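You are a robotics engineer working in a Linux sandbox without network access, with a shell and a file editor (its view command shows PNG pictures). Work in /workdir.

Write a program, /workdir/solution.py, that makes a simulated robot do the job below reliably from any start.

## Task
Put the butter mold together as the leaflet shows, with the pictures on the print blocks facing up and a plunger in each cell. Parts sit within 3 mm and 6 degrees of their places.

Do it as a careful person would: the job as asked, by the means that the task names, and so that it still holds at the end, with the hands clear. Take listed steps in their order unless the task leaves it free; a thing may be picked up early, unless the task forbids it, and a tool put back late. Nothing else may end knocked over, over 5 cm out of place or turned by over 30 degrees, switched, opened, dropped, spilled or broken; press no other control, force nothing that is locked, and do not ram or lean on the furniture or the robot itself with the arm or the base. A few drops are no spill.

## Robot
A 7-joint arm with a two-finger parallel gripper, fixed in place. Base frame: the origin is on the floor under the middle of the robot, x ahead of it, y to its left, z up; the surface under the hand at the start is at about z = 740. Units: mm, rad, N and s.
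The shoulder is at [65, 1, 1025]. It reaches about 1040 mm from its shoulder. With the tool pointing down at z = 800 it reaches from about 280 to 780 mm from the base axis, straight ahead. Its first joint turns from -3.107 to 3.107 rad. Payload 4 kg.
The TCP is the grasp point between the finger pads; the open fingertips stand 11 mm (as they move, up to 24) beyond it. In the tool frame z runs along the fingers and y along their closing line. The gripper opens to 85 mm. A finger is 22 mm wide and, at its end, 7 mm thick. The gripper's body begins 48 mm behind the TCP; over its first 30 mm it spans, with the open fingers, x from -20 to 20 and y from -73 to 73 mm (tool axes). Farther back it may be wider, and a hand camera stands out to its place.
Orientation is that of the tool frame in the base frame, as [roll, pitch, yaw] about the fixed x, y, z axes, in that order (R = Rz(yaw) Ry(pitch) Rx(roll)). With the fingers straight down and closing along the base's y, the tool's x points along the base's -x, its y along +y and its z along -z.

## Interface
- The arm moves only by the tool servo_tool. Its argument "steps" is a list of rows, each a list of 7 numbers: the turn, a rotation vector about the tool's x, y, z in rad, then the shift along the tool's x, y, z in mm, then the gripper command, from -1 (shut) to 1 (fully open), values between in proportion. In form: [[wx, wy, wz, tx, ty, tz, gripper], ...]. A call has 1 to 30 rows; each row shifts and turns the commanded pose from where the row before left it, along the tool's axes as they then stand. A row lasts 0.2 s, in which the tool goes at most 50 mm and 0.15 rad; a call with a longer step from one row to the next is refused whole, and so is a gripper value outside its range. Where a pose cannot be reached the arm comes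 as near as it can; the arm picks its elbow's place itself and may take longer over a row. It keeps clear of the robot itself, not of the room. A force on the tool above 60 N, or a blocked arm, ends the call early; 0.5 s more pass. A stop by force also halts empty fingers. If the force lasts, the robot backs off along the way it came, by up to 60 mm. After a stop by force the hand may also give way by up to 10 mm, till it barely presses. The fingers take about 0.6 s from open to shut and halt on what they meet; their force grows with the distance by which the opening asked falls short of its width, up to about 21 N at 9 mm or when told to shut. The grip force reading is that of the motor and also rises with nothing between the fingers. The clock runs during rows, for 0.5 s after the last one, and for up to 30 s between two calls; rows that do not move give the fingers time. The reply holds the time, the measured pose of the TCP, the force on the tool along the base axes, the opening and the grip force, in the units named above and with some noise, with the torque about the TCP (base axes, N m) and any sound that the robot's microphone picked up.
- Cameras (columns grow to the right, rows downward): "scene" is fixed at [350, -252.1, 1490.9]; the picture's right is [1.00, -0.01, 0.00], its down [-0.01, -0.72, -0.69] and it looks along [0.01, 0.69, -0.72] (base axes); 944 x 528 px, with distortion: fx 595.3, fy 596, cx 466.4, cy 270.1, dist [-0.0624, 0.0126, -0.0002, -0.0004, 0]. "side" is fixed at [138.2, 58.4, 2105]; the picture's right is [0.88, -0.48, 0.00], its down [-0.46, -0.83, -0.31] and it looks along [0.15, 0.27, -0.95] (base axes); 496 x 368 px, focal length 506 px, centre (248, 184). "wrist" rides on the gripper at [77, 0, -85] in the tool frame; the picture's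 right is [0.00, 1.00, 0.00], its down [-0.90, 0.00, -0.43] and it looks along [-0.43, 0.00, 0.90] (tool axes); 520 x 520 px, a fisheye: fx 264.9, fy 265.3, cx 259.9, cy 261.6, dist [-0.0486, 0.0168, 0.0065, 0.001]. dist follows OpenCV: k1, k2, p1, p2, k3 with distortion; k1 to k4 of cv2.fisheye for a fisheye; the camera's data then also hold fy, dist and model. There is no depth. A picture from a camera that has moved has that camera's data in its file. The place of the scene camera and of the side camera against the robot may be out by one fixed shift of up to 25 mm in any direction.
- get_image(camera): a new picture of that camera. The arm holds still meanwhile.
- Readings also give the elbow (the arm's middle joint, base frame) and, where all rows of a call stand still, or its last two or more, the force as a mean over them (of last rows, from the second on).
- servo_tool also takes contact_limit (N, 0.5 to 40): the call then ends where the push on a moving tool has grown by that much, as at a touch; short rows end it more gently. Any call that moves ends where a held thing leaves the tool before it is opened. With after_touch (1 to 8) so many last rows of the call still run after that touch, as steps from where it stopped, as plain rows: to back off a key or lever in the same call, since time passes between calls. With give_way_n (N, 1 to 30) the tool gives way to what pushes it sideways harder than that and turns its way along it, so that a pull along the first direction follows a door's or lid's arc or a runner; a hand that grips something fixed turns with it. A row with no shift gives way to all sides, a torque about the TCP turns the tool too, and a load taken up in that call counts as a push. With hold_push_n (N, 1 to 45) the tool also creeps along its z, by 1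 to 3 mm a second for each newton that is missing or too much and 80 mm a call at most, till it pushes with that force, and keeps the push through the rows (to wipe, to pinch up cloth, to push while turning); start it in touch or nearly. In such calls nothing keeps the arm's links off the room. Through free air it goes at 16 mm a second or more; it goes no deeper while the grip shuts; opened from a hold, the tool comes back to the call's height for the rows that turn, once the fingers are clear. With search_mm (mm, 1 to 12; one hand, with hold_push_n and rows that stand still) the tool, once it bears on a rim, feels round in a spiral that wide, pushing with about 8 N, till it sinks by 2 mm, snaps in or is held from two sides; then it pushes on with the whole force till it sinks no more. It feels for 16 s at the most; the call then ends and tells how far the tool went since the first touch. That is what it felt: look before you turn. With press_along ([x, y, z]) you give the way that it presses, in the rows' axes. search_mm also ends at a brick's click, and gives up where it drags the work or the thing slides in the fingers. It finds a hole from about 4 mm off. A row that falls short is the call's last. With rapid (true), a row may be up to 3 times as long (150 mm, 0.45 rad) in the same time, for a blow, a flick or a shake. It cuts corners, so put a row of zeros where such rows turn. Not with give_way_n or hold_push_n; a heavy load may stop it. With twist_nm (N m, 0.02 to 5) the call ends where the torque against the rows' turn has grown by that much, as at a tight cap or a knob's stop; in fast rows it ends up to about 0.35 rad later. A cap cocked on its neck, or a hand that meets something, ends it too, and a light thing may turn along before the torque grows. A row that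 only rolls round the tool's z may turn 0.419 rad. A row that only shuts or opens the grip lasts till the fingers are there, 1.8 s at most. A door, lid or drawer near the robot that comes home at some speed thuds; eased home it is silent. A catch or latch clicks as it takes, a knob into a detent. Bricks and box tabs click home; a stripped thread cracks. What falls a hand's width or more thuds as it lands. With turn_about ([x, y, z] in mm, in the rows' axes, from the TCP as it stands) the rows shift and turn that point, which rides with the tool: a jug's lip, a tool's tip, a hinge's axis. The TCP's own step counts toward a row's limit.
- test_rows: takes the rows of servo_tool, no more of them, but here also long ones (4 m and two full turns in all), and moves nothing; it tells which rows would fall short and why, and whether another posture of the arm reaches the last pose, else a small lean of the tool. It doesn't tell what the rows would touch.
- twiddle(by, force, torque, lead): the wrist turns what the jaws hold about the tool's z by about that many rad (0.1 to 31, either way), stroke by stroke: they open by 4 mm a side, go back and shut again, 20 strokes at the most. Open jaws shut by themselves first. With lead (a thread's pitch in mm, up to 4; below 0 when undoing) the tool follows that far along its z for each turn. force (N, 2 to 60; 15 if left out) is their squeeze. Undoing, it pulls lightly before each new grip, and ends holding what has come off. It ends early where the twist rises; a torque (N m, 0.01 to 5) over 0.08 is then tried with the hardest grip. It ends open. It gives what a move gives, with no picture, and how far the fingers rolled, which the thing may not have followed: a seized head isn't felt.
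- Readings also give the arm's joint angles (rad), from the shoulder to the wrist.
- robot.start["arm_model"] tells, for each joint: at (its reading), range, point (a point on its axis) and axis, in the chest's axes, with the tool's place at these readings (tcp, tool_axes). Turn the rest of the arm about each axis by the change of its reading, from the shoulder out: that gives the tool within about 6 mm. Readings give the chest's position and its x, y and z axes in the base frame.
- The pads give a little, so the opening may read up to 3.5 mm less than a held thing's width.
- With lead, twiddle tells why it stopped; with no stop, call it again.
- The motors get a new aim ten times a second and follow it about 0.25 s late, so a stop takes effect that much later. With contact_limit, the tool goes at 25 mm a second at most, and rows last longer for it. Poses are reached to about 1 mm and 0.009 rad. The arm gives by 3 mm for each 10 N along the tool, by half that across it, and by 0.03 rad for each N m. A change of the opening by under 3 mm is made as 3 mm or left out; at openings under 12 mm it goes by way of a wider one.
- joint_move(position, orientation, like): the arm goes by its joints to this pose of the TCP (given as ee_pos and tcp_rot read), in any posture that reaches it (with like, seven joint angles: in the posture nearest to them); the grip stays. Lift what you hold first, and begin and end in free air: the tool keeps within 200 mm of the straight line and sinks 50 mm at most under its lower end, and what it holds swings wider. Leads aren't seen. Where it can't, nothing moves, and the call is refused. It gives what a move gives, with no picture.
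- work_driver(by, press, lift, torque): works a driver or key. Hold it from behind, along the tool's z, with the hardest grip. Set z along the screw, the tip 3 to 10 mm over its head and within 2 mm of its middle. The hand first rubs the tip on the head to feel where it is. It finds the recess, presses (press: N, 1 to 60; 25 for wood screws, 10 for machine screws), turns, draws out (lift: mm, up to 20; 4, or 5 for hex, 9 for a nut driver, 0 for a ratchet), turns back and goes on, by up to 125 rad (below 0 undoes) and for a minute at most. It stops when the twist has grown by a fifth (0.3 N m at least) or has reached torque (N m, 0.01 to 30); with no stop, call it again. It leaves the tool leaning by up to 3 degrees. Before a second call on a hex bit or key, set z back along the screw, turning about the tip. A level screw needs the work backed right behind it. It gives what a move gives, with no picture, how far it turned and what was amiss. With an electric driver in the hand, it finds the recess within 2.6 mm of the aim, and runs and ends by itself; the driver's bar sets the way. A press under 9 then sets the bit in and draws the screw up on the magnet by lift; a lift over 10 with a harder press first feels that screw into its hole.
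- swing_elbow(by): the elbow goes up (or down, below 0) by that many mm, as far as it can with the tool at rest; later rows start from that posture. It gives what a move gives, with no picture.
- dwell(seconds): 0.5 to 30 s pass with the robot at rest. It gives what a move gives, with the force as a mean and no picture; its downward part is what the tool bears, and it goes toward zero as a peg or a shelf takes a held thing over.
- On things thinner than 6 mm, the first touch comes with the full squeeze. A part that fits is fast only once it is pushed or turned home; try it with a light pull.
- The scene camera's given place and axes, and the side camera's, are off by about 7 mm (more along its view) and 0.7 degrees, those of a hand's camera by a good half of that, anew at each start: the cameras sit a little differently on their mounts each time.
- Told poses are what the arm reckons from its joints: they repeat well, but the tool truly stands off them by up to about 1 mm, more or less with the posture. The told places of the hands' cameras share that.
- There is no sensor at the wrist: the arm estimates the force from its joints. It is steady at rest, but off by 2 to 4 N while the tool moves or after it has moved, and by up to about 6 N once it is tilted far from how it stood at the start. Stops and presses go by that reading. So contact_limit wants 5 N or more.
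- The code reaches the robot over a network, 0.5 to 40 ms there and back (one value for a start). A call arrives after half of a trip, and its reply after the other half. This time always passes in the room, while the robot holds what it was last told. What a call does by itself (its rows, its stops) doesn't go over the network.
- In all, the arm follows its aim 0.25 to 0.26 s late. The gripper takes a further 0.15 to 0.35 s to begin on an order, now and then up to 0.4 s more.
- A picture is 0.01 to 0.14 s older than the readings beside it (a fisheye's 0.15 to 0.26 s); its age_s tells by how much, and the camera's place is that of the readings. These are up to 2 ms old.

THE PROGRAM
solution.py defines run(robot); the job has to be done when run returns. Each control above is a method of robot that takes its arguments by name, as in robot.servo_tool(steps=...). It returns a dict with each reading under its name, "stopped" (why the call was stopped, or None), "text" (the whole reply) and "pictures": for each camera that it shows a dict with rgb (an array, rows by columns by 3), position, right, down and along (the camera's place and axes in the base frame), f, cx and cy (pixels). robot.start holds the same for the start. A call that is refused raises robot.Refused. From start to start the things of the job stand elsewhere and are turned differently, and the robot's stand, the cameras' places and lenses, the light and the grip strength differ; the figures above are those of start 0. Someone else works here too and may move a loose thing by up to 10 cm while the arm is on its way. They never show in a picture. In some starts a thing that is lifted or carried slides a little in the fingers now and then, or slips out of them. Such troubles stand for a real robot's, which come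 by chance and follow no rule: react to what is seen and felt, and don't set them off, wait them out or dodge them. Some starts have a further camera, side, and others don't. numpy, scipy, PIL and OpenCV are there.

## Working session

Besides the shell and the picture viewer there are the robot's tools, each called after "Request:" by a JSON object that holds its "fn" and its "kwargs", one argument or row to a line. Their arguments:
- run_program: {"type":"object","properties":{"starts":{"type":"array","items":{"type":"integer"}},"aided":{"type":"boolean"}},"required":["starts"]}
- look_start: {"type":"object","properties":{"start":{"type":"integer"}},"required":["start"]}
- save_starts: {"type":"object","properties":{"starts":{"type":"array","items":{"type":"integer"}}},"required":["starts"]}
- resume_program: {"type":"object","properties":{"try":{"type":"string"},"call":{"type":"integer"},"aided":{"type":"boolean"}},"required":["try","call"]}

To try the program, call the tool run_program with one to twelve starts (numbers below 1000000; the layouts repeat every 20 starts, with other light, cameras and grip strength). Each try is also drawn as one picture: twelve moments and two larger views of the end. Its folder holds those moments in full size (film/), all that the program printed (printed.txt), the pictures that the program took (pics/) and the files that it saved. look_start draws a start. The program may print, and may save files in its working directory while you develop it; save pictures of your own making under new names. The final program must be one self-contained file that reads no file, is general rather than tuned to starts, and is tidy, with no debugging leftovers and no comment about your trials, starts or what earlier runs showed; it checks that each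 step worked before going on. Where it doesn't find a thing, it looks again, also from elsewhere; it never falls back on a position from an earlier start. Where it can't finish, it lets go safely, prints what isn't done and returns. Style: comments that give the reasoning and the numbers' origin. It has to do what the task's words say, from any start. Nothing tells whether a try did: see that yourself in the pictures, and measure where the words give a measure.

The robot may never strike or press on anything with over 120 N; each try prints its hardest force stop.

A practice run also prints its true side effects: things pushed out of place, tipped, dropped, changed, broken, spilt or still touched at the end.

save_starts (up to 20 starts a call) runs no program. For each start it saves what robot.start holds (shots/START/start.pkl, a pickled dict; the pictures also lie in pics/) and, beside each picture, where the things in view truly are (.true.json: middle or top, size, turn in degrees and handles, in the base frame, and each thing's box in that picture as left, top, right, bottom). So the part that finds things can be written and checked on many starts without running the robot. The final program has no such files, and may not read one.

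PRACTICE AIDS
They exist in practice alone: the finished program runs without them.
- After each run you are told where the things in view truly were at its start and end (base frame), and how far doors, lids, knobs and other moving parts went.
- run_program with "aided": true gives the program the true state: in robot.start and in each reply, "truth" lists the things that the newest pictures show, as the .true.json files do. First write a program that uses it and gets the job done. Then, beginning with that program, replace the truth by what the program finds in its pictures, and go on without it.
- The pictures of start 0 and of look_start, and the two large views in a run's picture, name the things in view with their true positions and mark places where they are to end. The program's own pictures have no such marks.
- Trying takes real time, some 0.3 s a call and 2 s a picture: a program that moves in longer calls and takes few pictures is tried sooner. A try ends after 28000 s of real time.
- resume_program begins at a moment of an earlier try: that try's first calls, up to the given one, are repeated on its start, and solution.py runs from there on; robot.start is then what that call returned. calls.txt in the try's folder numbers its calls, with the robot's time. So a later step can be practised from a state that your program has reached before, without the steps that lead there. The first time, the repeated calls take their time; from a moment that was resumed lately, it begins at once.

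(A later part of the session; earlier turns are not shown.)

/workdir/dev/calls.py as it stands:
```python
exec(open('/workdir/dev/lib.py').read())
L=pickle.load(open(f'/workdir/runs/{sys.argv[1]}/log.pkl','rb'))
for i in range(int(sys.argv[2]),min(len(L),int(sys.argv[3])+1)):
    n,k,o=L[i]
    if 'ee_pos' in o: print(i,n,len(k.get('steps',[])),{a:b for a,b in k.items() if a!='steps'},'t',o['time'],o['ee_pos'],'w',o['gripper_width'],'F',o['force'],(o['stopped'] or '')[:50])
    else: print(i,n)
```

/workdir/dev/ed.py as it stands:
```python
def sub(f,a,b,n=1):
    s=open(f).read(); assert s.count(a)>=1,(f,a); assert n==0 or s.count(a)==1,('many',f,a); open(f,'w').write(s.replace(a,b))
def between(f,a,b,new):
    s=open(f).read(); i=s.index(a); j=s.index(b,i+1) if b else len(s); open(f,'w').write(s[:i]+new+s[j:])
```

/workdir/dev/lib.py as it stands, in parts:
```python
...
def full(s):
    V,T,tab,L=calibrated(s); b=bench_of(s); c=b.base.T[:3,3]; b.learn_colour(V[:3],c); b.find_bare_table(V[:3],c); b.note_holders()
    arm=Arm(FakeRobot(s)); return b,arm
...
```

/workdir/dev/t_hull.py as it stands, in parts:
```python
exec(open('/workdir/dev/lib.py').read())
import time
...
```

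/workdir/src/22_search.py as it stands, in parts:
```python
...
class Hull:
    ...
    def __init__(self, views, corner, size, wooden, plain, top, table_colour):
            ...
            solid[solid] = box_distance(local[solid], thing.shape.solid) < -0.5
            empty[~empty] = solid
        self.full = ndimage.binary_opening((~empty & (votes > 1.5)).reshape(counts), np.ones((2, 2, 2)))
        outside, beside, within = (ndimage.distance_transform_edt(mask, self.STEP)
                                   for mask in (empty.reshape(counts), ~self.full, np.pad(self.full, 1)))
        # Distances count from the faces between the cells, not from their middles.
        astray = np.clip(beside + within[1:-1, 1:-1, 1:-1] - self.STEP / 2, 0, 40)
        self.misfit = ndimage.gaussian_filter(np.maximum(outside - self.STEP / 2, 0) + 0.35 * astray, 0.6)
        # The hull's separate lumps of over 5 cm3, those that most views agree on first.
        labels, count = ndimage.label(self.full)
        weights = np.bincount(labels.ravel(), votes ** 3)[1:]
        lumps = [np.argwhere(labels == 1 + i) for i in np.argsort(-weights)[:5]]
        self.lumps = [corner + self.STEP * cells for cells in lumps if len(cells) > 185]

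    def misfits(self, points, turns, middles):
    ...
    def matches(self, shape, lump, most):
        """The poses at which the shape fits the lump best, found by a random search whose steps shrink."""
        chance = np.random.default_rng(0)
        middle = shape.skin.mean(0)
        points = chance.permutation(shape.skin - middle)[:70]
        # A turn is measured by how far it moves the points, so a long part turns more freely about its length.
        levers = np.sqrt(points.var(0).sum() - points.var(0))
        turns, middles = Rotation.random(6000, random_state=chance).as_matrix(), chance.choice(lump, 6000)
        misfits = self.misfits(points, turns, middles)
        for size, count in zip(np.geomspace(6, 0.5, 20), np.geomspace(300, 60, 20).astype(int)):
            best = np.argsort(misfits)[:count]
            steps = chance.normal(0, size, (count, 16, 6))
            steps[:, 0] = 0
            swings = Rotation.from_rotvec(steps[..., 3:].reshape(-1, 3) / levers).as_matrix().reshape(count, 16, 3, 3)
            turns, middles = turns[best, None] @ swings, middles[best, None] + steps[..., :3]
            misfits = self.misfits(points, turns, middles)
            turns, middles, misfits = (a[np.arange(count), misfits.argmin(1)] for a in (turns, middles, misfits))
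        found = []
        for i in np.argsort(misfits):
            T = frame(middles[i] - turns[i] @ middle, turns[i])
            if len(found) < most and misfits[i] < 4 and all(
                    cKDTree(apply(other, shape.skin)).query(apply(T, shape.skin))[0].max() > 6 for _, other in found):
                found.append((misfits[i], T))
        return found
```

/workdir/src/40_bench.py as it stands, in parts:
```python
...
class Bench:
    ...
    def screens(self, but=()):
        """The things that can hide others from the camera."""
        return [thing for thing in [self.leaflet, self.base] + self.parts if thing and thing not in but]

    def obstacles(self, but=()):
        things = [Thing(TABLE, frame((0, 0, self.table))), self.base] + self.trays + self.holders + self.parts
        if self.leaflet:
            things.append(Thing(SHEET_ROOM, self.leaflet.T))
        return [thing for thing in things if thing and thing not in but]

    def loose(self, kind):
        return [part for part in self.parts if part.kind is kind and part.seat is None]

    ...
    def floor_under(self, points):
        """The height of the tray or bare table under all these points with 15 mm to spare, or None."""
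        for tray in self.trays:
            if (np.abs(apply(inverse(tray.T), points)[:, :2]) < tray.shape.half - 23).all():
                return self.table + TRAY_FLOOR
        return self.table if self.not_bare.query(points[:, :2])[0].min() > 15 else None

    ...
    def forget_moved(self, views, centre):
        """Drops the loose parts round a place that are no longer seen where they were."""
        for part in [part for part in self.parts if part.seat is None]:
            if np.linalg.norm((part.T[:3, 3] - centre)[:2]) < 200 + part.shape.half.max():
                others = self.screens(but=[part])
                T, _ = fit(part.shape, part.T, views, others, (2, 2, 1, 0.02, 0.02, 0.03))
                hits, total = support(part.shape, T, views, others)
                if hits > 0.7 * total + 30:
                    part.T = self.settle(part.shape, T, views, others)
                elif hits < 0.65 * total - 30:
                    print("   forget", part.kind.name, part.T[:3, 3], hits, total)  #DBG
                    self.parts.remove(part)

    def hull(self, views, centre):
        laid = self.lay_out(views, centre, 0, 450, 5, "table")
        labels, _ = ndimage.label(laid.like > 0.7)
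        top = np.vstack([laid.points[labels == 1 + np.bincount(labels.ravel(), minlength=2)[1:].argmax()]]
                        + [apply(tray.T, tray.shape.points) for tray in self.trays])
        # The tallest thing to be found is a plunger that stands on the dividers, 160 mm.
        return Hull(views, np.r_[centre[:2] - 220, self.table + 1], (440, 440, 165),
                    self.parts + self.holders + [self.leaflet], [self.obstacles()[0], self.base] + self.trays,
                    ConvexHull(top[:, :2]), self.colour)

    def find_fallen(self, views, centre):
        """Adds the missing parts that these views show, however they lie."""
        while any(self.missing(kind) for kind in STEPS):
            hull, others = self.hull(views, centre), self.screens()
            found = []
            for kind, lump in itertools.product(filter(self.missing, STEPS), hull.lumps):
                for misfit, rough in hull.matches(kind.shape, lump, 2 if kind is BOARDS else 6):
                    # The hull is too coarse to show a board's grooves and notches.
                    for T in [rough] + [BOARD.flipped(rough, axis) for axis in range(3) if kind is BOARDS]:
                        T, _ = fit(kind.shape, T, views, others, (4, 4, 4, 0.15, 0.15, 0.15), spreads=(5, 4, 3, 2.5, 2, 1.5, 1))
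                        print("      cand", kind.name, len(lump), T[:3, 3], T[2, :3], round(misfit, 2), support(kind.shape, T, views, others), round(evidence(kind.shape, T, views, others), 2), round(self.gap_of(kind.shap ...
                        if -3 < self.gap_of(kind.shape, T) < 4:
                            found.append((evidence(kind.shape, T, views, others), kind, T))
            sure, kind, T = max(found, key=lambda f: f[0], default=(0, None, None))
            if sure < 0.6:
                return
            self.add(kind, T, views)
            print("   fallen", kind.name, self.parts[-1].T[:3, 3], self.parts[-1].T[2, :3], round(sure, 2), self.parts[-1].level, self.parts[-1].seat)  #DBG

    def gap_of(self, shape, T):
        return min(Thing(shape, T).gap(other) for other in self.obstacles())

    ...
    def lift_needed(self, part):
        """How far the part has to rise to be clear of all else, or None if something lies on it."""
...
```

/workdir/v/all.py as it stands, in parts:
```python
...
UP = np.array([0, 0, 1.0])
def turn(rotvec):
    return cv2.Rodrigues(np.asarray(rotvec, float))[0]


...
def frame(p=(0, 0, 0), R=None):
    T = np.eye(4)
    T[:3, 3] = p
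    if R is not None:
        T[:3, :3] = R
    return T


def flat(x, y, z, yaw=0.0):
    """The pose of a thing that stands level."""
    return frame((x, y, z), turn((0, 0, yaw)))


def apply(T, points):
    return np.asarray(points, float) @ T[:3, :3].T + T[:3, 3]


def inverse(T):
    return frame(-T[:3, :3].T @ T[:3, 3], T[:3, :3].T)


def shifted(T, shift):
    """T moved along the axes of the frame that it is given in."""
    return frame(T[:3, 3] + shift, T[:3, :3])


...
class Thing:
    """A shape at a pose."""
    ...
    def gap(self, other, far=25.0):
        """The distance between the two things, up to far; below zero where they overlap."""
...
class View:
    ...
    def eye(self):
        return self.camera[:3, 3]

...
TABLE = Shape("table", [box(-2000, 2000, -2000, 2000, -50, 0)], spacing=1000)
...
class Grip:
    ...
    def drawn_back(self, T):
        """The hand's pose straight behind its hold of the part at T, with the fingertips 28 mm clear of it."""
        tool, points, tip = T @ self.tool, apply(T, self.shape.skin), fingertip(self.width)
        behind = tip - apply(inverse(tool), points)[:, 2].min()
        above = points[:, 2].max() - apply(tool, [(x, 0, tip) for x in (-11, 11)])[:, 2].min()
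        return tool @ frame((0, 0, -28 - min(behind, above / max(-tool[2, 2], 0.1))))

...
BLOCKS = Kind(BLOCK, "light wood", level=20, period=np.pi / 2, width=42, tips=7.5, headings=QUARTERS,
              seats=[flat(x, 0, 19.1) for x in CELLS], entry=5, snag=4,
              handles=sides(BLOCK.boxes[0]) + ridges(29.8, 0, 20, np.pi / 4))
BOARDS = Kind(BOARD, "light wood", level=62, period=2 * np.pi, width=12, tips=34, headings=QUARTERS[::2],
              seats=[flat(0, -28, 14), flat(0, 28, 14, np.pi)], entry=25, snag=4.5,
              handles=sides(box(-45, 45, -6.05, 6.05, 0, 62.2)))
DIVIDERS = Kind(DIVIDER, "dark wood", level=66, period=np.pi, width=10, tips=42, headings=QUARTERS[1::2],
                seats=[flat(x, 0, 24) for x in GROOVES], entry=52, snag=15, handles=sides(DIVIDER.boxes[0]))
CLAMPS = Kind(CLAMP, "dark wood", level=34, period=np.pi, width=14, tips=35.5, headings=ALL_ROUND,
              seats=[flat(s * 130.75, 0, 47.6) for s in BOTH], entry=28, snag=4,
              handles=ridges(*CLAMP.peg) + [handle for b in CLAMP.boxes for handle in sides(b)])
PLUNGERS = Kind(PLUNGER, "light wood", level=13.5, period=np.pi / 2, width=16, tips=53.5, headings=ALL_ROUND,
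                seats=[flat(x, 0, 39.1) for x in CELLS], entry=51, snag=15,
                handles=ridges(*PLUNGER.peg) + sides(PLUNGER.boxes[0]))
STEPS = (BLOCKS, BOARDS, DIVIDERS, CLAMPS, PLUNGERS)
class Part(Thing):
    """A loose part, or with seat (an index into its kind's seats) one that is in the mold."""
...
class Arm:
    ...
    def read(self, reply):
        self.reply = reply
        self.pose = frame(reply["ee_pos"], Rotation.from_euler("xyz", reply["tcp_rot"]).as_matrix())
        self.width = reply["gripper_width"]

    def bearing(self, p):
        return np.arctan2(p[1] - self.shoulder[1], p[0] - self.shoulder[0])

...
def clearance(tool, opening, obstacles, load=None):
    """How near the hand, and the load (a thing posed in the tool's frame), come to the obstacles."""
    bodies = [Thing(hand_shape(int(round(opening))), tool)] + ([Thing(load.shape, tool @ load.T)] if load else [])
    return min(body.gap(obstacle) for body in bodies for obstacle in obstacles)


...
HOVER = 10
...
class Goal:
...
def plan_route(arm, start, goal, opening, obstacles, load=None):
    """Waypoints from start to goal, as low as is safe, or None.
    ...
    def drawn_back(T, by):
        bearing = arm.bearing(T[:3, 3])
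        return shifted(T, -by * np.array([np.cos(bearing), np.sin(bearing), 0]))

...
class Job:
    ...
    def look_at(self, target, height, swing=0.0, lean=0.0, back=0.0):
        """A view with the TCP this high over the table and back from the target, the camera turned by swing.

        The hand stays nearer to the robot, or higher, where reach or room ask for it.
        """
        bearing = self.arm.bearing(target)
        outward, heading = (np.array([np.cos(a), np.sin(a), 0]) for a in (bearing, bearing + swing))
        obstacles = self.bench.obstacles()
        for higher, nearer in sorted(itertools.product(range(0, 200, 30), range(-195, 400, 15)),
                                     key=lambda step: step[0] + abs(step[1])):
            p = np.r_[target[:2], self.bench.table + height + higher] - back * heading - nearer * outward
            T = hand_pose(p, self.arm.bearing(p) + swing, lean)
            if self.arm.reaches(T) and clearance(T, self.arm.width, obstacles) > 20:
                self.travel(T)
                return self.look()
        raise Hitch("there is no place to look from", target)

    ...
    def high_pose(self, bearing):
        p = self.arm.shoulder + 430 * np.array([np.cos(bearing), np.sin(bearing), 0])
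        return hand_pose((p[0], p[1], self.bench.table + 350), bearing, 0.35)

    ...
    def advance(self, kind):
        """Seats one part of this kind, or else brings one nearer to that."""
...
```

```bash
cd /workdir && sed -n '/case 2/,/case 3/p;/case 4/,/case 5/p' v/h0.txt | cut -c1-130 | head -30; echo; sed -n '/case 1/,/case 2/p' v/h3.txt | cut -c1-130 | head -20; echo;  sed -n '/case 3/,/case 5/p' v/h5.txt | grep -v "cand clamp" | cut -c1-130 | head -40
```

```text
case 2 [0, 0, 0, 0, 1]
      cand plunger 2832 [380.85 150.51 766.45] [-0.01  0.96 -0.27] 1.49 (671, 762) 0.84 -6.3
      cand plunger 2832 [380.87 150.5  766.49] [ 0.   -0.96 -0.27] 1.53 (672, 762) 0.84 -6.3
      cand plunger 2645 [309.76 348.02 740.21] [0.25 0.26 0.93] 3.16 (237, 458) 0.48 -8.5
      cand plunger 2645 [309.96 347.36 740.07] [ 0.29 -0.19  0.94] 3.31 (264, 543) 0.45 -7.9
   left [0, 0, 0, 0, 1] 16
case 3 [0, 0, 0, 2, 0]
case 4 [0, 1, 0, 0, 0]
      cand board 18524 [237.99 469.38 835.14] [-0.  0. -1.] 1.61 (1290, 2415) 0.53 10.1
      cand board 18524 [240.47 469.95 772.92] [-0.  0.  1.] 1.61 (2064, 2184) 0.93 10.2
      cand board 18524 [237.72 469.39 772.98] [ 0. -0.  1.] 1.61 (1356, 2469) 0.54 10.2
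      cand board 18524 [240.63 469.77 835.12] [ 0.  0. -1.] 1.61 (1944, 2136) 0.89 10.1
      cand board 18524 [240.64 469.96 772.93] [-0.  0.  1.] 1.63 (2067, 2185) 0.93 10.2
      cand board 18524 [240.28 469.74 835.13] [-0. -0. -1.] 1.63 (1415, 2437) 0.57 10.1
      cand board 18524 [240.7  469.79 835.12] [ 0.  0. -1.] 1.63 (1942, 2138) 0.89 10.2
      cand board 18524 [240.3  469.86 772.96] [ 0. -0.  1.] 1.63 (1553, 2497) 0.61 10.2
   left [0, 1, 0, 0, 0] 21
case 5 [0, 1, 1, 0, 0]

case 1 [0, 0, 1, 0, 0]
   forget block [ 549.06 -110.55  763.05] 326 601
      cand block 7070 [530.7  -76.79 766.11] [-0.11 -0.23  0.97] 1.58 (112, 580) 0.18 -1.7
      cand block 7070 [535.52 -82.94 778.8 ] [ 0.99  0.1  -0.03] 1.63 (141, 515) 0.25 -7.0
      cand block 7070 [535.08 -79.68 782.86] [ 0.97  0.06 -0.23] 1.66 (124, 581) 0.2 -4.5
      cand block 7070 [534.19 -78.02 796.34] [ 0.39 -0.09 -0.92] 1.66 (192, 701) 0.26 4.7
      cand block 7070 [534.43 -88.91 781.56] [ 0.69 -0.55  0.46] 1.67 (130, 647) 0.19 -1.8
      cand block 7070 [536.7  -83.17 777.29] [-0.1  -0.99  0.06] 1.67 (131, 521) 0.23 -6.3
      cand divider 7070 [ 563.45 -122.02  787.64] [ 0.35 -0.93 -0.1 ] 1.87 (228, 907) 0.24 -4.0
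      cand divider 7070 [ 557.4  -126.57  787.08] [ 0.06 -1.   -0.05] 1.93 (228, 901) 0.24 -0.8
      cand divider 7070 [ 552.52 -128.76  781.43] [-0.35 -0.93  0.11] 1.95 (224, 842) 0.25 -3.1
      cand divider 7070 [ 555.67 -128.21  785.94] [-0.05 -1.   -0.08] 1.96 (184, 850) 0.21 -2.5
      cand divider 7070 [525.85 -68.23 780.52] [0.23 0.97 0.09] 1.96 (180, 848) 0.2 -3.8
      cand divider 7070 [ 551.04 -129.05  777.59] [-0.55 -0.82  0.12] 2.02 (195, 865) 0.22 -3.9
   left [1, 0, 1, 0, 0] 20
case 2 [0, 0, 1, 0, 1]

case 3 [0, 1, 0, 1, 0]
   forget divider [142.29 600.09 743.44] 233 977
      cand board 13655 [ 99.67 602.54 795.03] [-0.37 -0.06  0.93] 1.63 (945, 2026) 0.46 -5.1
      cand board 13655 [ 82.83 585.52 852.41] [-0.37  0.06 -0.93] 1.63 (1126, 1615) 0.68 -3.8
      cand board 13655 [ 83.29 585.85 852.66] [ 0.37 -0.06 -0.93] 1.63 (944, 2029) 0.46 -3.9
      cand board 13655 [ 99.33 602.29 794.84] [0.37 0.06 0.93] 1.63 (1139, 1620) 0.69 -5.1
      cand board 13655 [105.17 606.4  797.72] [-0.37 -0.06  0.93] 1.68 (1090, 1953) 0.55 -3.3
      cand board 13655 [ 89.02 589.87 855.48] [-0.37  0.06 -0.93] 1.68 (1415, 1546) 0.89 -3.6
      cand board 13655 [ 88.3  589.37 855.11] [ 0.37 -0.06 -0.93] 1.68 (1027, 1961) 0.51 -2.9
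      cand board 13655 [105.56 606.64 797.93] [0.37 0.06 0.93] 1.68 (1478, 1547) 0.93 -3.8
      cand board 251 [100.15 602.88 795.26] [-0.37 -0.06  0.93] 1.64 (952, 2026) 0.46 -5.1
      cand board 251 [ 83.43 585.95 852.71] [-0.37  0.06 -0.93] 1.64 (1122, 1612) 0.68 -3.4
      cand board 251 [ 83.64 586.09 852.82] [ 0.37 -0.06 -0.93] 1.64 (942, 2029) 0.46 -3.6
      cand board 251 [ 99.95 602.72 795.15] [0.37 0.06 0.93] 1.64 (1148, 1620) 0.69 -5.1
      cand board 251 [104.06 605.64 797.17] [-0.37 -0.06  0.93] 1.65 (1052, 1977) 0.52 -2.1
      cand board 251 [ 88.83 589.73 855.38] [-0.37  0.06 -0.93] 1.65 (1408, 1551) 0.88 -3.4
      cand board 251 [ 86.86 588.37 854.41] [ 0.37 -0.06 -0.93] 1.65 (1000, 1982) 0.49 -2.6
      cand board 251 [105.28 606.45 797.77] [0.37 0.06 0.93] 1.65 (1456, 1556) 0.91 -3.9
      cand board 190 [ 99.32 602.28 794.85] [-0.37 -0.06  0.93] 1.65 (944, 2029) 0.46 -5.1
      cand board 190 [ 82.64 585.39 852.32] [-0.37  0.06 -0.93] 1.65 (1127, 1614) 0.68 -3.6
      cand board 190 [ 82.83 585.52 852.42] [ 0.37 -0.06 -0.93] 1.65 (945, 2033) 0.46 -3.8
      cand board 190 [ 99.19 602.19 794.77] [0.37 0.06 0.93] 1.65 (1136, 1620) 0.68 -5.1
      cand board 190 [101.77 604.01 796.04] [0.37 0.06 0.93] 1.72 (1188, 1608) 0.72 -4.3
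      cand board 190 [ 85.85 587.64 853.9 ] [ 0.37 -0.06 -0.93] 1.72 (1000, 1999) 0.49 -3.8
      cand board 190 [ 85.53 587.42 853.74] [-0.37  0.06 -0.93] 1.72 (1182, 1596) 0.72 -3.9
      cand board 190 [102.02 604.23 796.19] [-0.37 -0.06  0.93] 1.72 (981, 1999) 0.48 -3.9
      cand divider 13655 [ 88.22 590.38 827.7 ] [-0.07 -0.97  0.21] 1.18 (161, 852) 0.18 24.2
      cand divider 13655 [162.21 643.91 850.84] [ 0.11 -0.93 -0.36] 1.18 (236, 880) 0.26 13.1
      cand divider 13655 [ 90.62 594.35 823.71] [-0.06 -0.95  0.31] 1.21 (155, 854) 0.17 21.1
      cand divider 13655 [151.92 635.87 847.16] [ 0.07 -0.94 -0.34] 1.21 (261, 906) 0.28 14.7
      cand divider 13655 [117.26 611.14 829.64] [0.08 0.91 0.4 ] 1.22 (170, 875) 0.19 15.4
      cand divider 13655 [ 68.43 575.88 821.97] [0.05 0.98 0.17] 1.22 (200, 939) 0.2 25.0
      cand divider 806 [457.27 409.1  782.48] [0.75 0.66 0.03] 0.77 (203, 556) 0.34 -1.3
      cand divider 251 [ 87.94 590.11 827.65] [-0.08 -0.98  0.19] 1.18 (151, 851) 0.17 24.4
      cand divider 251 [ 93.07 593.43 824.79] [-0.06 -0.92  0.38] 1.19 (128, 878) 0.14 23.3
      cand divider 251 [139.63 625.46 848.94] [ 0.06 -0.94 -0.35] 1.2 (182, 868) 0.2 25.0
      cand divider 251 [ 70.47 576.96 820.27] [0.05 0.97 0.23] 1.21 (186, 946) 0.19 25.0
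      cand divider 251 [ 84.71 588.6  830.42] [-0.11 -0.99  0.08] 1.22 (166, 885) 0.18 25.0
      cand divider 251 [126.66 618.26 845.52] [ 0.1  -0.92 -0.37] 1.23 (231, 990) 0.22 25.0
      cand divider 190 [ 64.64 572.85 815.73] [0.05 0.94 0.35] 1.24 (277, 973) 0.27 25.0
```

```bash
cd /workdir && python3 - <<'E'
exec(open('dev/ed.py').read())
f='src/40_bench.py'
sub(f,'if -3 < self.gap_of(kind.shape, T) < 4:','if self.gap_of(kind.shape, T) > -9:')
sub(f,'elif hits < 0.65 * total - 30:','elif hits < 0.62 * total - 50:')
f='src/22_search.py'
sub(f,'''        chance = np.random.default_rng(0)
        middle = shape.skin''','''        if len(lump) * self.STEP ** 3 < 0.3 * np.ptp(shape.boxes, axis=1).prod(1).sum():
            return []
        chance = np.random.default_rng(0)
        middle = shape.skin''')
sub(f,'''        # The hull's separate lumps of over 5 cm3, those that most views agree on first.
''','''        # The hull's separate lumps, those that most views agree on first.
''')
sub(f,'''        lumps = [np.argwhere(labels == 1 + i) for i in np.argsort(-weights)[:5]]
        self.lumps = [corner + self.STEP * cells for cells in lumps if len(cells) > 185]
''','''        self.lumps = [corner + self.STEP * np.argwhere(labels == 1 + i) for i in np.argsort(-weights)[:4]]
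''')
sub(f,'labels, count = ndimage','labels, _ = ndimage')
E
cat > dev/t_plan.py <<'E'
"""Can the planner stand up parts that lie in random ways on the table?"""
exec(open('/workdir/dev/lib.py').read())
import time
class Stop(Exception): pass
class J(Job):
    def __init__(s,b,arm): s.bench,s.arm,s.held=b,arm,None; s.steps=[]
    def transfer(s,part,grip,goal):
        b=s.bench; l=lambda T: round(float(np.arccos(min(1,-T[2,2]))*np.sign(T[2,0])),2)
        s.steps.append(f'w{grip.width:.0f} c{grip.cost:.2f} {l(part.T@grip.tool)}>{l(goal.T@grip.tool)} '+('seat' if goal.seat is not None else 'spot'))
        h=b.lift_needed(part); b.parts.remove(part); load=Thing(part.shape,inverse(grip.tool))
        rise=HOVER+22+(0 if goal.seat is None else part.kind.entry)
        if plan_route(s.arm,s.arm.aim,grip.drawn_back(part.T),grip.width+12,b.obstacles()+[part]) is None: s.steps.append('NOROUTE1')
        if plan_route(s.arm,shifted(part.T@grip.tool,h*UP),shifted(goal.T@grip.tool,rise*UP),grip.width,b.obstacles(),load) is None: s.steps.append('NOROUTE2')
        if goal.seat is not None: raise Stop
        b.parts.append(Part(part.kind,goal.T))
    def drag(s,part,tool,shift): s.steps.append('drag'); part.T=shifted(part.T,shift)
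REC=type('R',(),{'log':[]})
rng=np.random.default_rng(int(sys.argv[1]))
RESTS={'block edge':(BLOCKS,turn((np.pi/2,0,0))),'block over':(BLOCKS,turn((np.pi,0,0))),'divider flat':(DIVIDERS,turn((0,np.pi/2,0))),'divider edge':(DIVIDERS,turn((np.pi/2,0,0))),
 'clamp flat':(CLAMPS,turn((0,np.pi/2,0))),'plunger side':(PLUNGERS,turn((0,np.pi/2+0.22,0))),'board flat':(BOARDS,turn((np.pi/2,0,0))),'board flat2':(BOARDS,turn((-np.pi/2,0,0))),'board over':(BOARDS,turn((np.pi,0,0)))}
for name,(kind,rest) in RESTS.items():
    if len(sys.argv)>3 and not any(a in name for a in sys.argv[3:]): continue
    for n in range(int(sys.argv[2])):
        s=int(rng.integers(20)); b,arm=full(s); arm.aim=Job.high_pose(type('x',(),{'arm':arm,'bench':b}),arm.bearing(b.base.T[:3,3]))
        for k in STEPS[:STEPS.index(kind)]:
            for i,p in enumerate(b.loose(k)): p.seat=i; p.T=b.base.T@k.seats[i]
        L=b.loose(kind); keep=L[int(rng.integers(len(L)))]; rest_=[p for p in L if p is not keep]
        for i,p in zip(rng.permutation(len(kind.seats)),rest_): p.seat=int(i); p.T=b.base.T@kind.seats[i]
        b.parts.remove(keep); sh=kind.shape; mid=sh.bounds[0].mean(0); out=apply(frame(R=rest),sh.skin-mid)
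        for tries in range(3000):
            u=rng.random(); xy=(keep.T[:2,3]*u+b.base.T[:2,3]*(1-u))+rng.normal(0,50,2); yaw=rng.uniform(0,6.28)
            fl=b.floor_under(apply(flat(*xy,0,yaw),out[::6]*(0.7,0.7,1)))
            if not fl: continue
            T=flat(*xy,fl-out[:,2].min(),yaw)@frame(-rest@mid,rest)
            if min(Thing(sh,shifted(T,1.0*UP)).gap(o) for o in b.obstacles())>0.5: break
        else: print(name,s,'no place'); continue
        b.parts.append(Part(kind,T)); j=J(b,arm); t=time.time()
        import io,contextlib
        try:
            with contextlib.redirect_stdout(io.StringIO()):
                for _ in range(7): j.advance(kind)
            j.steps.append('LOOP')
        except Stop: pass
        except Unfinished as e: j.steps.append('STUCK')
        print(name,s,'r%.0f'%np.linalg.norm(xy-arm.shoulder[:2]),'gap%.0f'%min(Thing(sh,T).gap(o,60) for o in b.screens() if o.shape is not sh or o.seat is not None),' | '.join(j.steps),'%.0fs'%(time.time()-t),flush=True)
E
export OMP_NUM_THREADS=1 OPENBLAS_NUM_THREADS=1; (timeout 500 python3 dev/t_plan.py 0 5 block divider > v/p0.txt 2>&1 & timeout 500 python3 dev/t_plan.py 1 5 clamp plunger > v/p1.txt 2>&1; wait); cat v/p0.txt v/p1.txt
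```

```text
block edge 17 r533 gap22 w42 c0.19 -0.52>1.05 spot | w42 c0.00 0.0>0.0 seat 9s
block edge 0 r388 gap41 w42 c0.29 -0.79>0.79 spot | w42 c0.00 0.0>0.0 seat 14s
block edge 6 r590 gap44 STUCK 6s
block edge 5 r396 gap35 w42 c0.29 0.79>-0.79 spot | w42 c0.00 0.0>0.0 seat 11s
block edge 4 r505 gap16 w42 c0.52 -0.52>1.05 spot | w42 c0.00 0.0>0.0 seat 8s
block over 16 r584 gap60 w42 c0.23 -0.52>1.05 spot | w42 c0.19 -0.52>1.05 spot | w42 c0.00 0.0>0.0 seat 9s
block over 6 r568 gap46 w42 c0.60 -0.52>1.05 spot | w42 c0.19 -0.52>1.05 spot | w42 c0.00 0.0>0.0 seat 7s
block over 11 r462 gap10 w42 c0.32 -0.52>1.05 spot | w42 c0.36 -0.52>1.05 spot | w42 c0.00 0.0>0.0 seat 11s
block over 2 r479 gap16 w42 c0.23 -0.52>1.05 spot | w42 c0.29 0.79>-0.79 spot | w42 c0.00 0.0>0.0 seat 14s
block over 10 r441 gap39 w42 c0.23 -0.52>1.05 spot | w42 c0.36 -0.52>1.05 spot | w42 c0.00 0.0>0.0 seat 22s
divider flat 3 r564 gap10 drag | w53 c0.82 -0.26>1.31 spot | w10 c0.00 0.0>0.0 seat 4s
divider flat 13 r459 gap12 drag | drag | drag | drag | drag | drag | drag | LOOP 11s
divider flat 17 r482 gap22 w53 c0.82 -0.26>1.31 spot | w10 c0.00 0.0>0.0 seat 3s
divider flat 5 r362 gap13 drag | drag | drag | drag | drag | drag | drag | LOOP 16s
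divider flat 4 r396 gap17 drag | w53 c0.82 -0.26>1.31 spot | w10 c0.00 0.0>0.0 seat 4s
divider edge 3 r502 gap26 w10 c0.04 -0.52>1.05 spot | w10 c0.00 0.0>0.0 seat 3s
divider edge 8 r618 gap10 w10 c0.04 -0.26>1.31 spot | w10 c0.00 0.0>0.0 seat 11s
divider edge 15 r404 gap17 w10 c0.77 -0.26>1.31 spot | w10 c0.00 0.0>0.0 seat 3s
divider edge 8 r613 gap60 w10 c0.03 -0.26>1.31 spot | w10 c0.00 0.0>0.0 seat 9s
divider edge 0 r550 gap21 w10 c0.10 0.79>-0.79 spot | w10 c0.00 0.0>0.0 seat 6s
clamp flat 9 r409 gap13 STUCK 7s
clamp flat 19 r603 gap5 drag | STUCK 7s
clamp flat 5 r639 gap1 STUCK 6s
clamp flat 15 r425 gap3 STUCK 4s
clamp flat 2 r580 gap20 drag | drag | STUCK 12s
plunger side 0 r539 gap60 w16 c0.59 -0.48>1.31 spot | w16 c0.00 0.0>0.0 seat 4s
plunger side 1 r490 gap12 STUCK 4s
plunger side 1 r595 gap60 STUCK 4s
plunger side 9 r548 gap60 w16 c0.54 -0.48>1.31 spot | w16 c0.00 0.0>0.0 seat 5s
plunger side 12 r590 gap60 w16 c0.54 -0.48>1.31 spot | w16 c0.00 0.0>0.0 seat 6s
```

```bash
cd /workdir && cat > dev/t2.py <<'E'
exec(open('/workdir/dev/lib.py').read())
import collections
floor=[Thing(TABLE,np.eye(4))]
for name,kind,rest in (('div',DIVIDERS,turn((0,np.pi/2,0))),('clamp',CLAMPS,turn((0,np.pi/2,0))),('plunger',PLUNGERS,turn((0,np.pi/2+0.22,0))),('block',BLOCKS,turn((np.pi/2,0,0)))):
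    sh=kind.shape; out=apply(frame(R=rest),sh.skin); T=frame((0,0,-out[:,2].min()),rest); l=lambda T: round(float(np.arccos(min(1,-T[2,2]))*np.sign(T[2,0])),2)
    R=collections.defaultdict(list)
    for g in kind.spare_grips:
        a,b=T@g.tool,g.tool
        if a[2,2]<-0.25 and b[2,2]<-0.25:
            R[(round(g.width),l(a),l(b))].append((g.cost,clearance(a,g.width+12,floor)>1.2,clearance(b,g.width+7,floor)>1.2,g.fits))
    print(name,len(kind.spare_grips))
    for k,v in sorted(R.items()):
        v=np.array(v); ok=v[:,1:].all(1); print('  ',k,len(v),v[:,1:].sum(0),ok.sum(),v[ok,0].min().round(2) if ok.any() else '')
E
python3 dev/t2.py
```

```text
div 4456
   (53, -1.31, 0.26) 35 [ 0. 35. 35.] 0 
   (53, -1.05, 0.52) 28 [ 0. 28. 28.] 0 
   (53, -0.79, 0.79) 23 [ 4. 23. 23.] 4 0.77
   (53, -0.52, 1.05) 19 [ 3. 19. 19.] 3 0.71
   (53, -0.26, 1.31) 18 [ 5. 13. 18.] 4 0.56
   (53, 0.26, -1.31) 18 [ 5.  0. 18.] 0 
   (53, 0.52, -1.05) 19 [ 3.  1. 19.] 1 0.83
   (53, 0.79, -0.79) 23 [ 4. 23. 23.] 4 0.77
   (53, 1.05, -0.52) 28 [ 3. 28. 28.] 3 0.78
   (53, 1.31, -0.26) 35 [ 0. 35. 35.] 0 
clamp 8956
   (9, -1.31, 0.26) 40 [ 0. 22.  0.] 0 
   (9, -1.05, 0.52) 40 [ 0. 18.  0.] 0 
   (9, -0.79, 0.79) 38 [ 6. 14.  0.] 0 
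   (9, -0.52, 1.05) 40 [ 8. 16. 12.] 0 
   (9, -0.26, 1.31) 38 [12.  0. 12.] 0 
   (9, 0.26, -1.31) 38 [12.  0. 12.] 0 
   (9, 0.52, -1.05) 40 [ 8.  0. 12.] 0 
   (9, 0.79, -0.79) 38 [ 6. 14.  0.] 0 
   (9, 1.05, -0.52) 40 [ 6. 18.  0.] 0 
   (9, 1.31, -0.26) 40 [ 0. 22.  0.] 0 
   (14, -1.31, 0.26) 14 [ 0. 14.  5.] 0 
   (14, -1.05, 0.52) 14 [ 0. 14.  3.] 0 
   (14, -0.79, 0.79) 16 [ 0. 16.  5.] 0 
   (14, -0.52, 1.05) 14 [ 0. 14.  5.] 0 
   (14, -0.26, 1.31) 15 [ 2. 15.  5.] 0 
   (14, 0.26, -1.31) 15 [2. 0. 5.] 0 
   (14, 0.52, -1.05) 14 [0. 7. 5.] 0 
   (14, 0.79, -0.79) 16 [ 0. 16.  5.] 0 
   (14, 1.05, -0.52) 14 [ 1. 14.  3.] 0 
   (14, 1.31, -0.26) 14 [ 0. 14.  5.] 0 
plunger 6088
   (16, -1.27, 0.52) 24 [ 0. 24. 24.] 0 
   (16, -1.01, 0.79) 21 [ 0. 21. 21.] 0 
   (16, -0.74, 1.05) 18 [10. 18. 18.] 10 0.55
   (16, -0.48, 1.31) 17 [10. 17. 17.] 10 0.54
   (16, 0.48, -1.31) 17 [10.  0. 17.] 0 
   (16, 0.74, -1.05) 18 [10. 10. 18.] 5 0.63
   (16, 1.01, -0.79) 21 [11. 21. 21.] 11 0.51
   (16, 1.27, -0.52) 24 [ 0. 24. 24.] 0 
   (42, -1.27, 0.52) 21 [ 0.  5. 19.] 0 
   (42, -1.01, 0.79) 23 [ 0.  5. 23.] 0 
   (42, -0.74, 1.05) 25 [24.  4. 25.] 4 0.57
   (42, -0.48, 1.31) 28 [28.  0. 28.] 0 
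   (42, 0.48, -1.31) 28 [28.  0. 28.] 0 
   (42, 0.74, -1.05) 25 [24.  0. 25.] 0 
   (42, 1.01, -0.79) 23 [21.  5. 23.] 5 0.57
   (42, 1.27, -0.52) 21 [ 8.  5. 19.] 1 0.77
block 5760
   (42, -1.31, 0.26) 23 [ 0. 14. 23.] 0 
   (42, -1.05, 0.52) 24 [ 0. 13. 24.] 0 
   (42, -0.79, 0.79) 26 [24. 12. 26.] 12 0.15
   (42, -0.52, 1.05) 29 [28. 12. 29.] 12 0.06
   (42, -0.26, 1.31) 32 [32.  0. 32.] 0 
   (42, 0.26, -1.31) 32 [32.  0. 32.] 0 
   (42, 0.52, -1.05) 29 [28.  0. 29.] 0 
   (42, 0.79, -0.79) 26 [24. 12. 26.] 12 0.15
   (42, 1.05, -0.52) 24 [21. 13. 24.] 12 0.23
   (42, 1.31, -0.26) 23 [ 3. 14. 23.] 3 0.37
   (60, -1.21, 0.52) 30 [ 0. 10. 30.] 0 
   (60, -1.05, 0.79) 32 [ 0. 12. 32.] 0 
   (60, -0.91, 1.05) 28 [ 0.  8. 28.] 0 
   (60, -0.82, 1.31) 32 [ 0.  0. 32.] 0 
   (60, 0.82, -1.31) 32 [ 0.  0. 32.] 0 
   (60, 0.91, -1.05) 28 [ 0.  0. 28.] 0 
   (60, 1.05, -0.79) 32 [ 0. 12. 32.] 0 
   (60, 1.21, -0.52) 30 [ 0. 10. 30.] 0 
```

```bash
cd /workdir && tail -12 runs/015_start23/dbg.txt | cut -c1-250; python3 dev/calls.py 015_start23 234 244; tail -6 runs/015_start29/dbg.txt | cut -c1-200; grep -n -B3 -A3 "can be" runs/015_start29/dbg.txt | cut -c1-200
```

```text
INJECT at row 2
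Hitch: a plunger slipped out
   base [-0.8 -0.4 -0.  -0.   0.  -0.4] 0.71 [1872. 2647.]
   missing [0, 0, 2, 0, 0] call 225
block to 3 lean 0.0 t 488.9 call 225
   refit [-0.1 -0.3  0.   0.  -0.  -2.8] 0.94
   refit [-0.3  0.   0.   0.   0.   2.8] 0.97
   offset [-0.  -0.6  0.2 -3.6  0.   2.3] width 42.2 25.5 [0.3, 1.4, 0.2]
   move stop: fell short [0.806, 0.953, 0.449, 1.178, -0.41, 1.089, 0.058]
Hitch: the arm was held up
   move stop: fell short [0.805, 0.929, 0.452, 1.147, -0.394, 1.15, 0.045]
Hitch: the arm was held up
234 get_image
235 servo_tool 3 {} t 522.3 [564.4, 344.4, 810.8] w 42.2 F [-3.3, -0.9, 11.4] 
236 servo_tool 4 {} t 523.6 [564.2, 344.1, 833.8] w 42.2 F [-0.2, 0.0, 0.7] 
block to 0 lean 0.0 t 467.1 call 218
   refit [-0.3 -0.1 -0.   0.  -0.  -1.5] 0.84
Hitch: a block could not be gripped
   base [ 0.   0.  -0.  -0.  -0.  -0.6] 0.85 [2035. 2388.]
   forget block [457.5 219.3 743.4] 330 557
   missing [0, 1, 1, 0, 0] call 240
```

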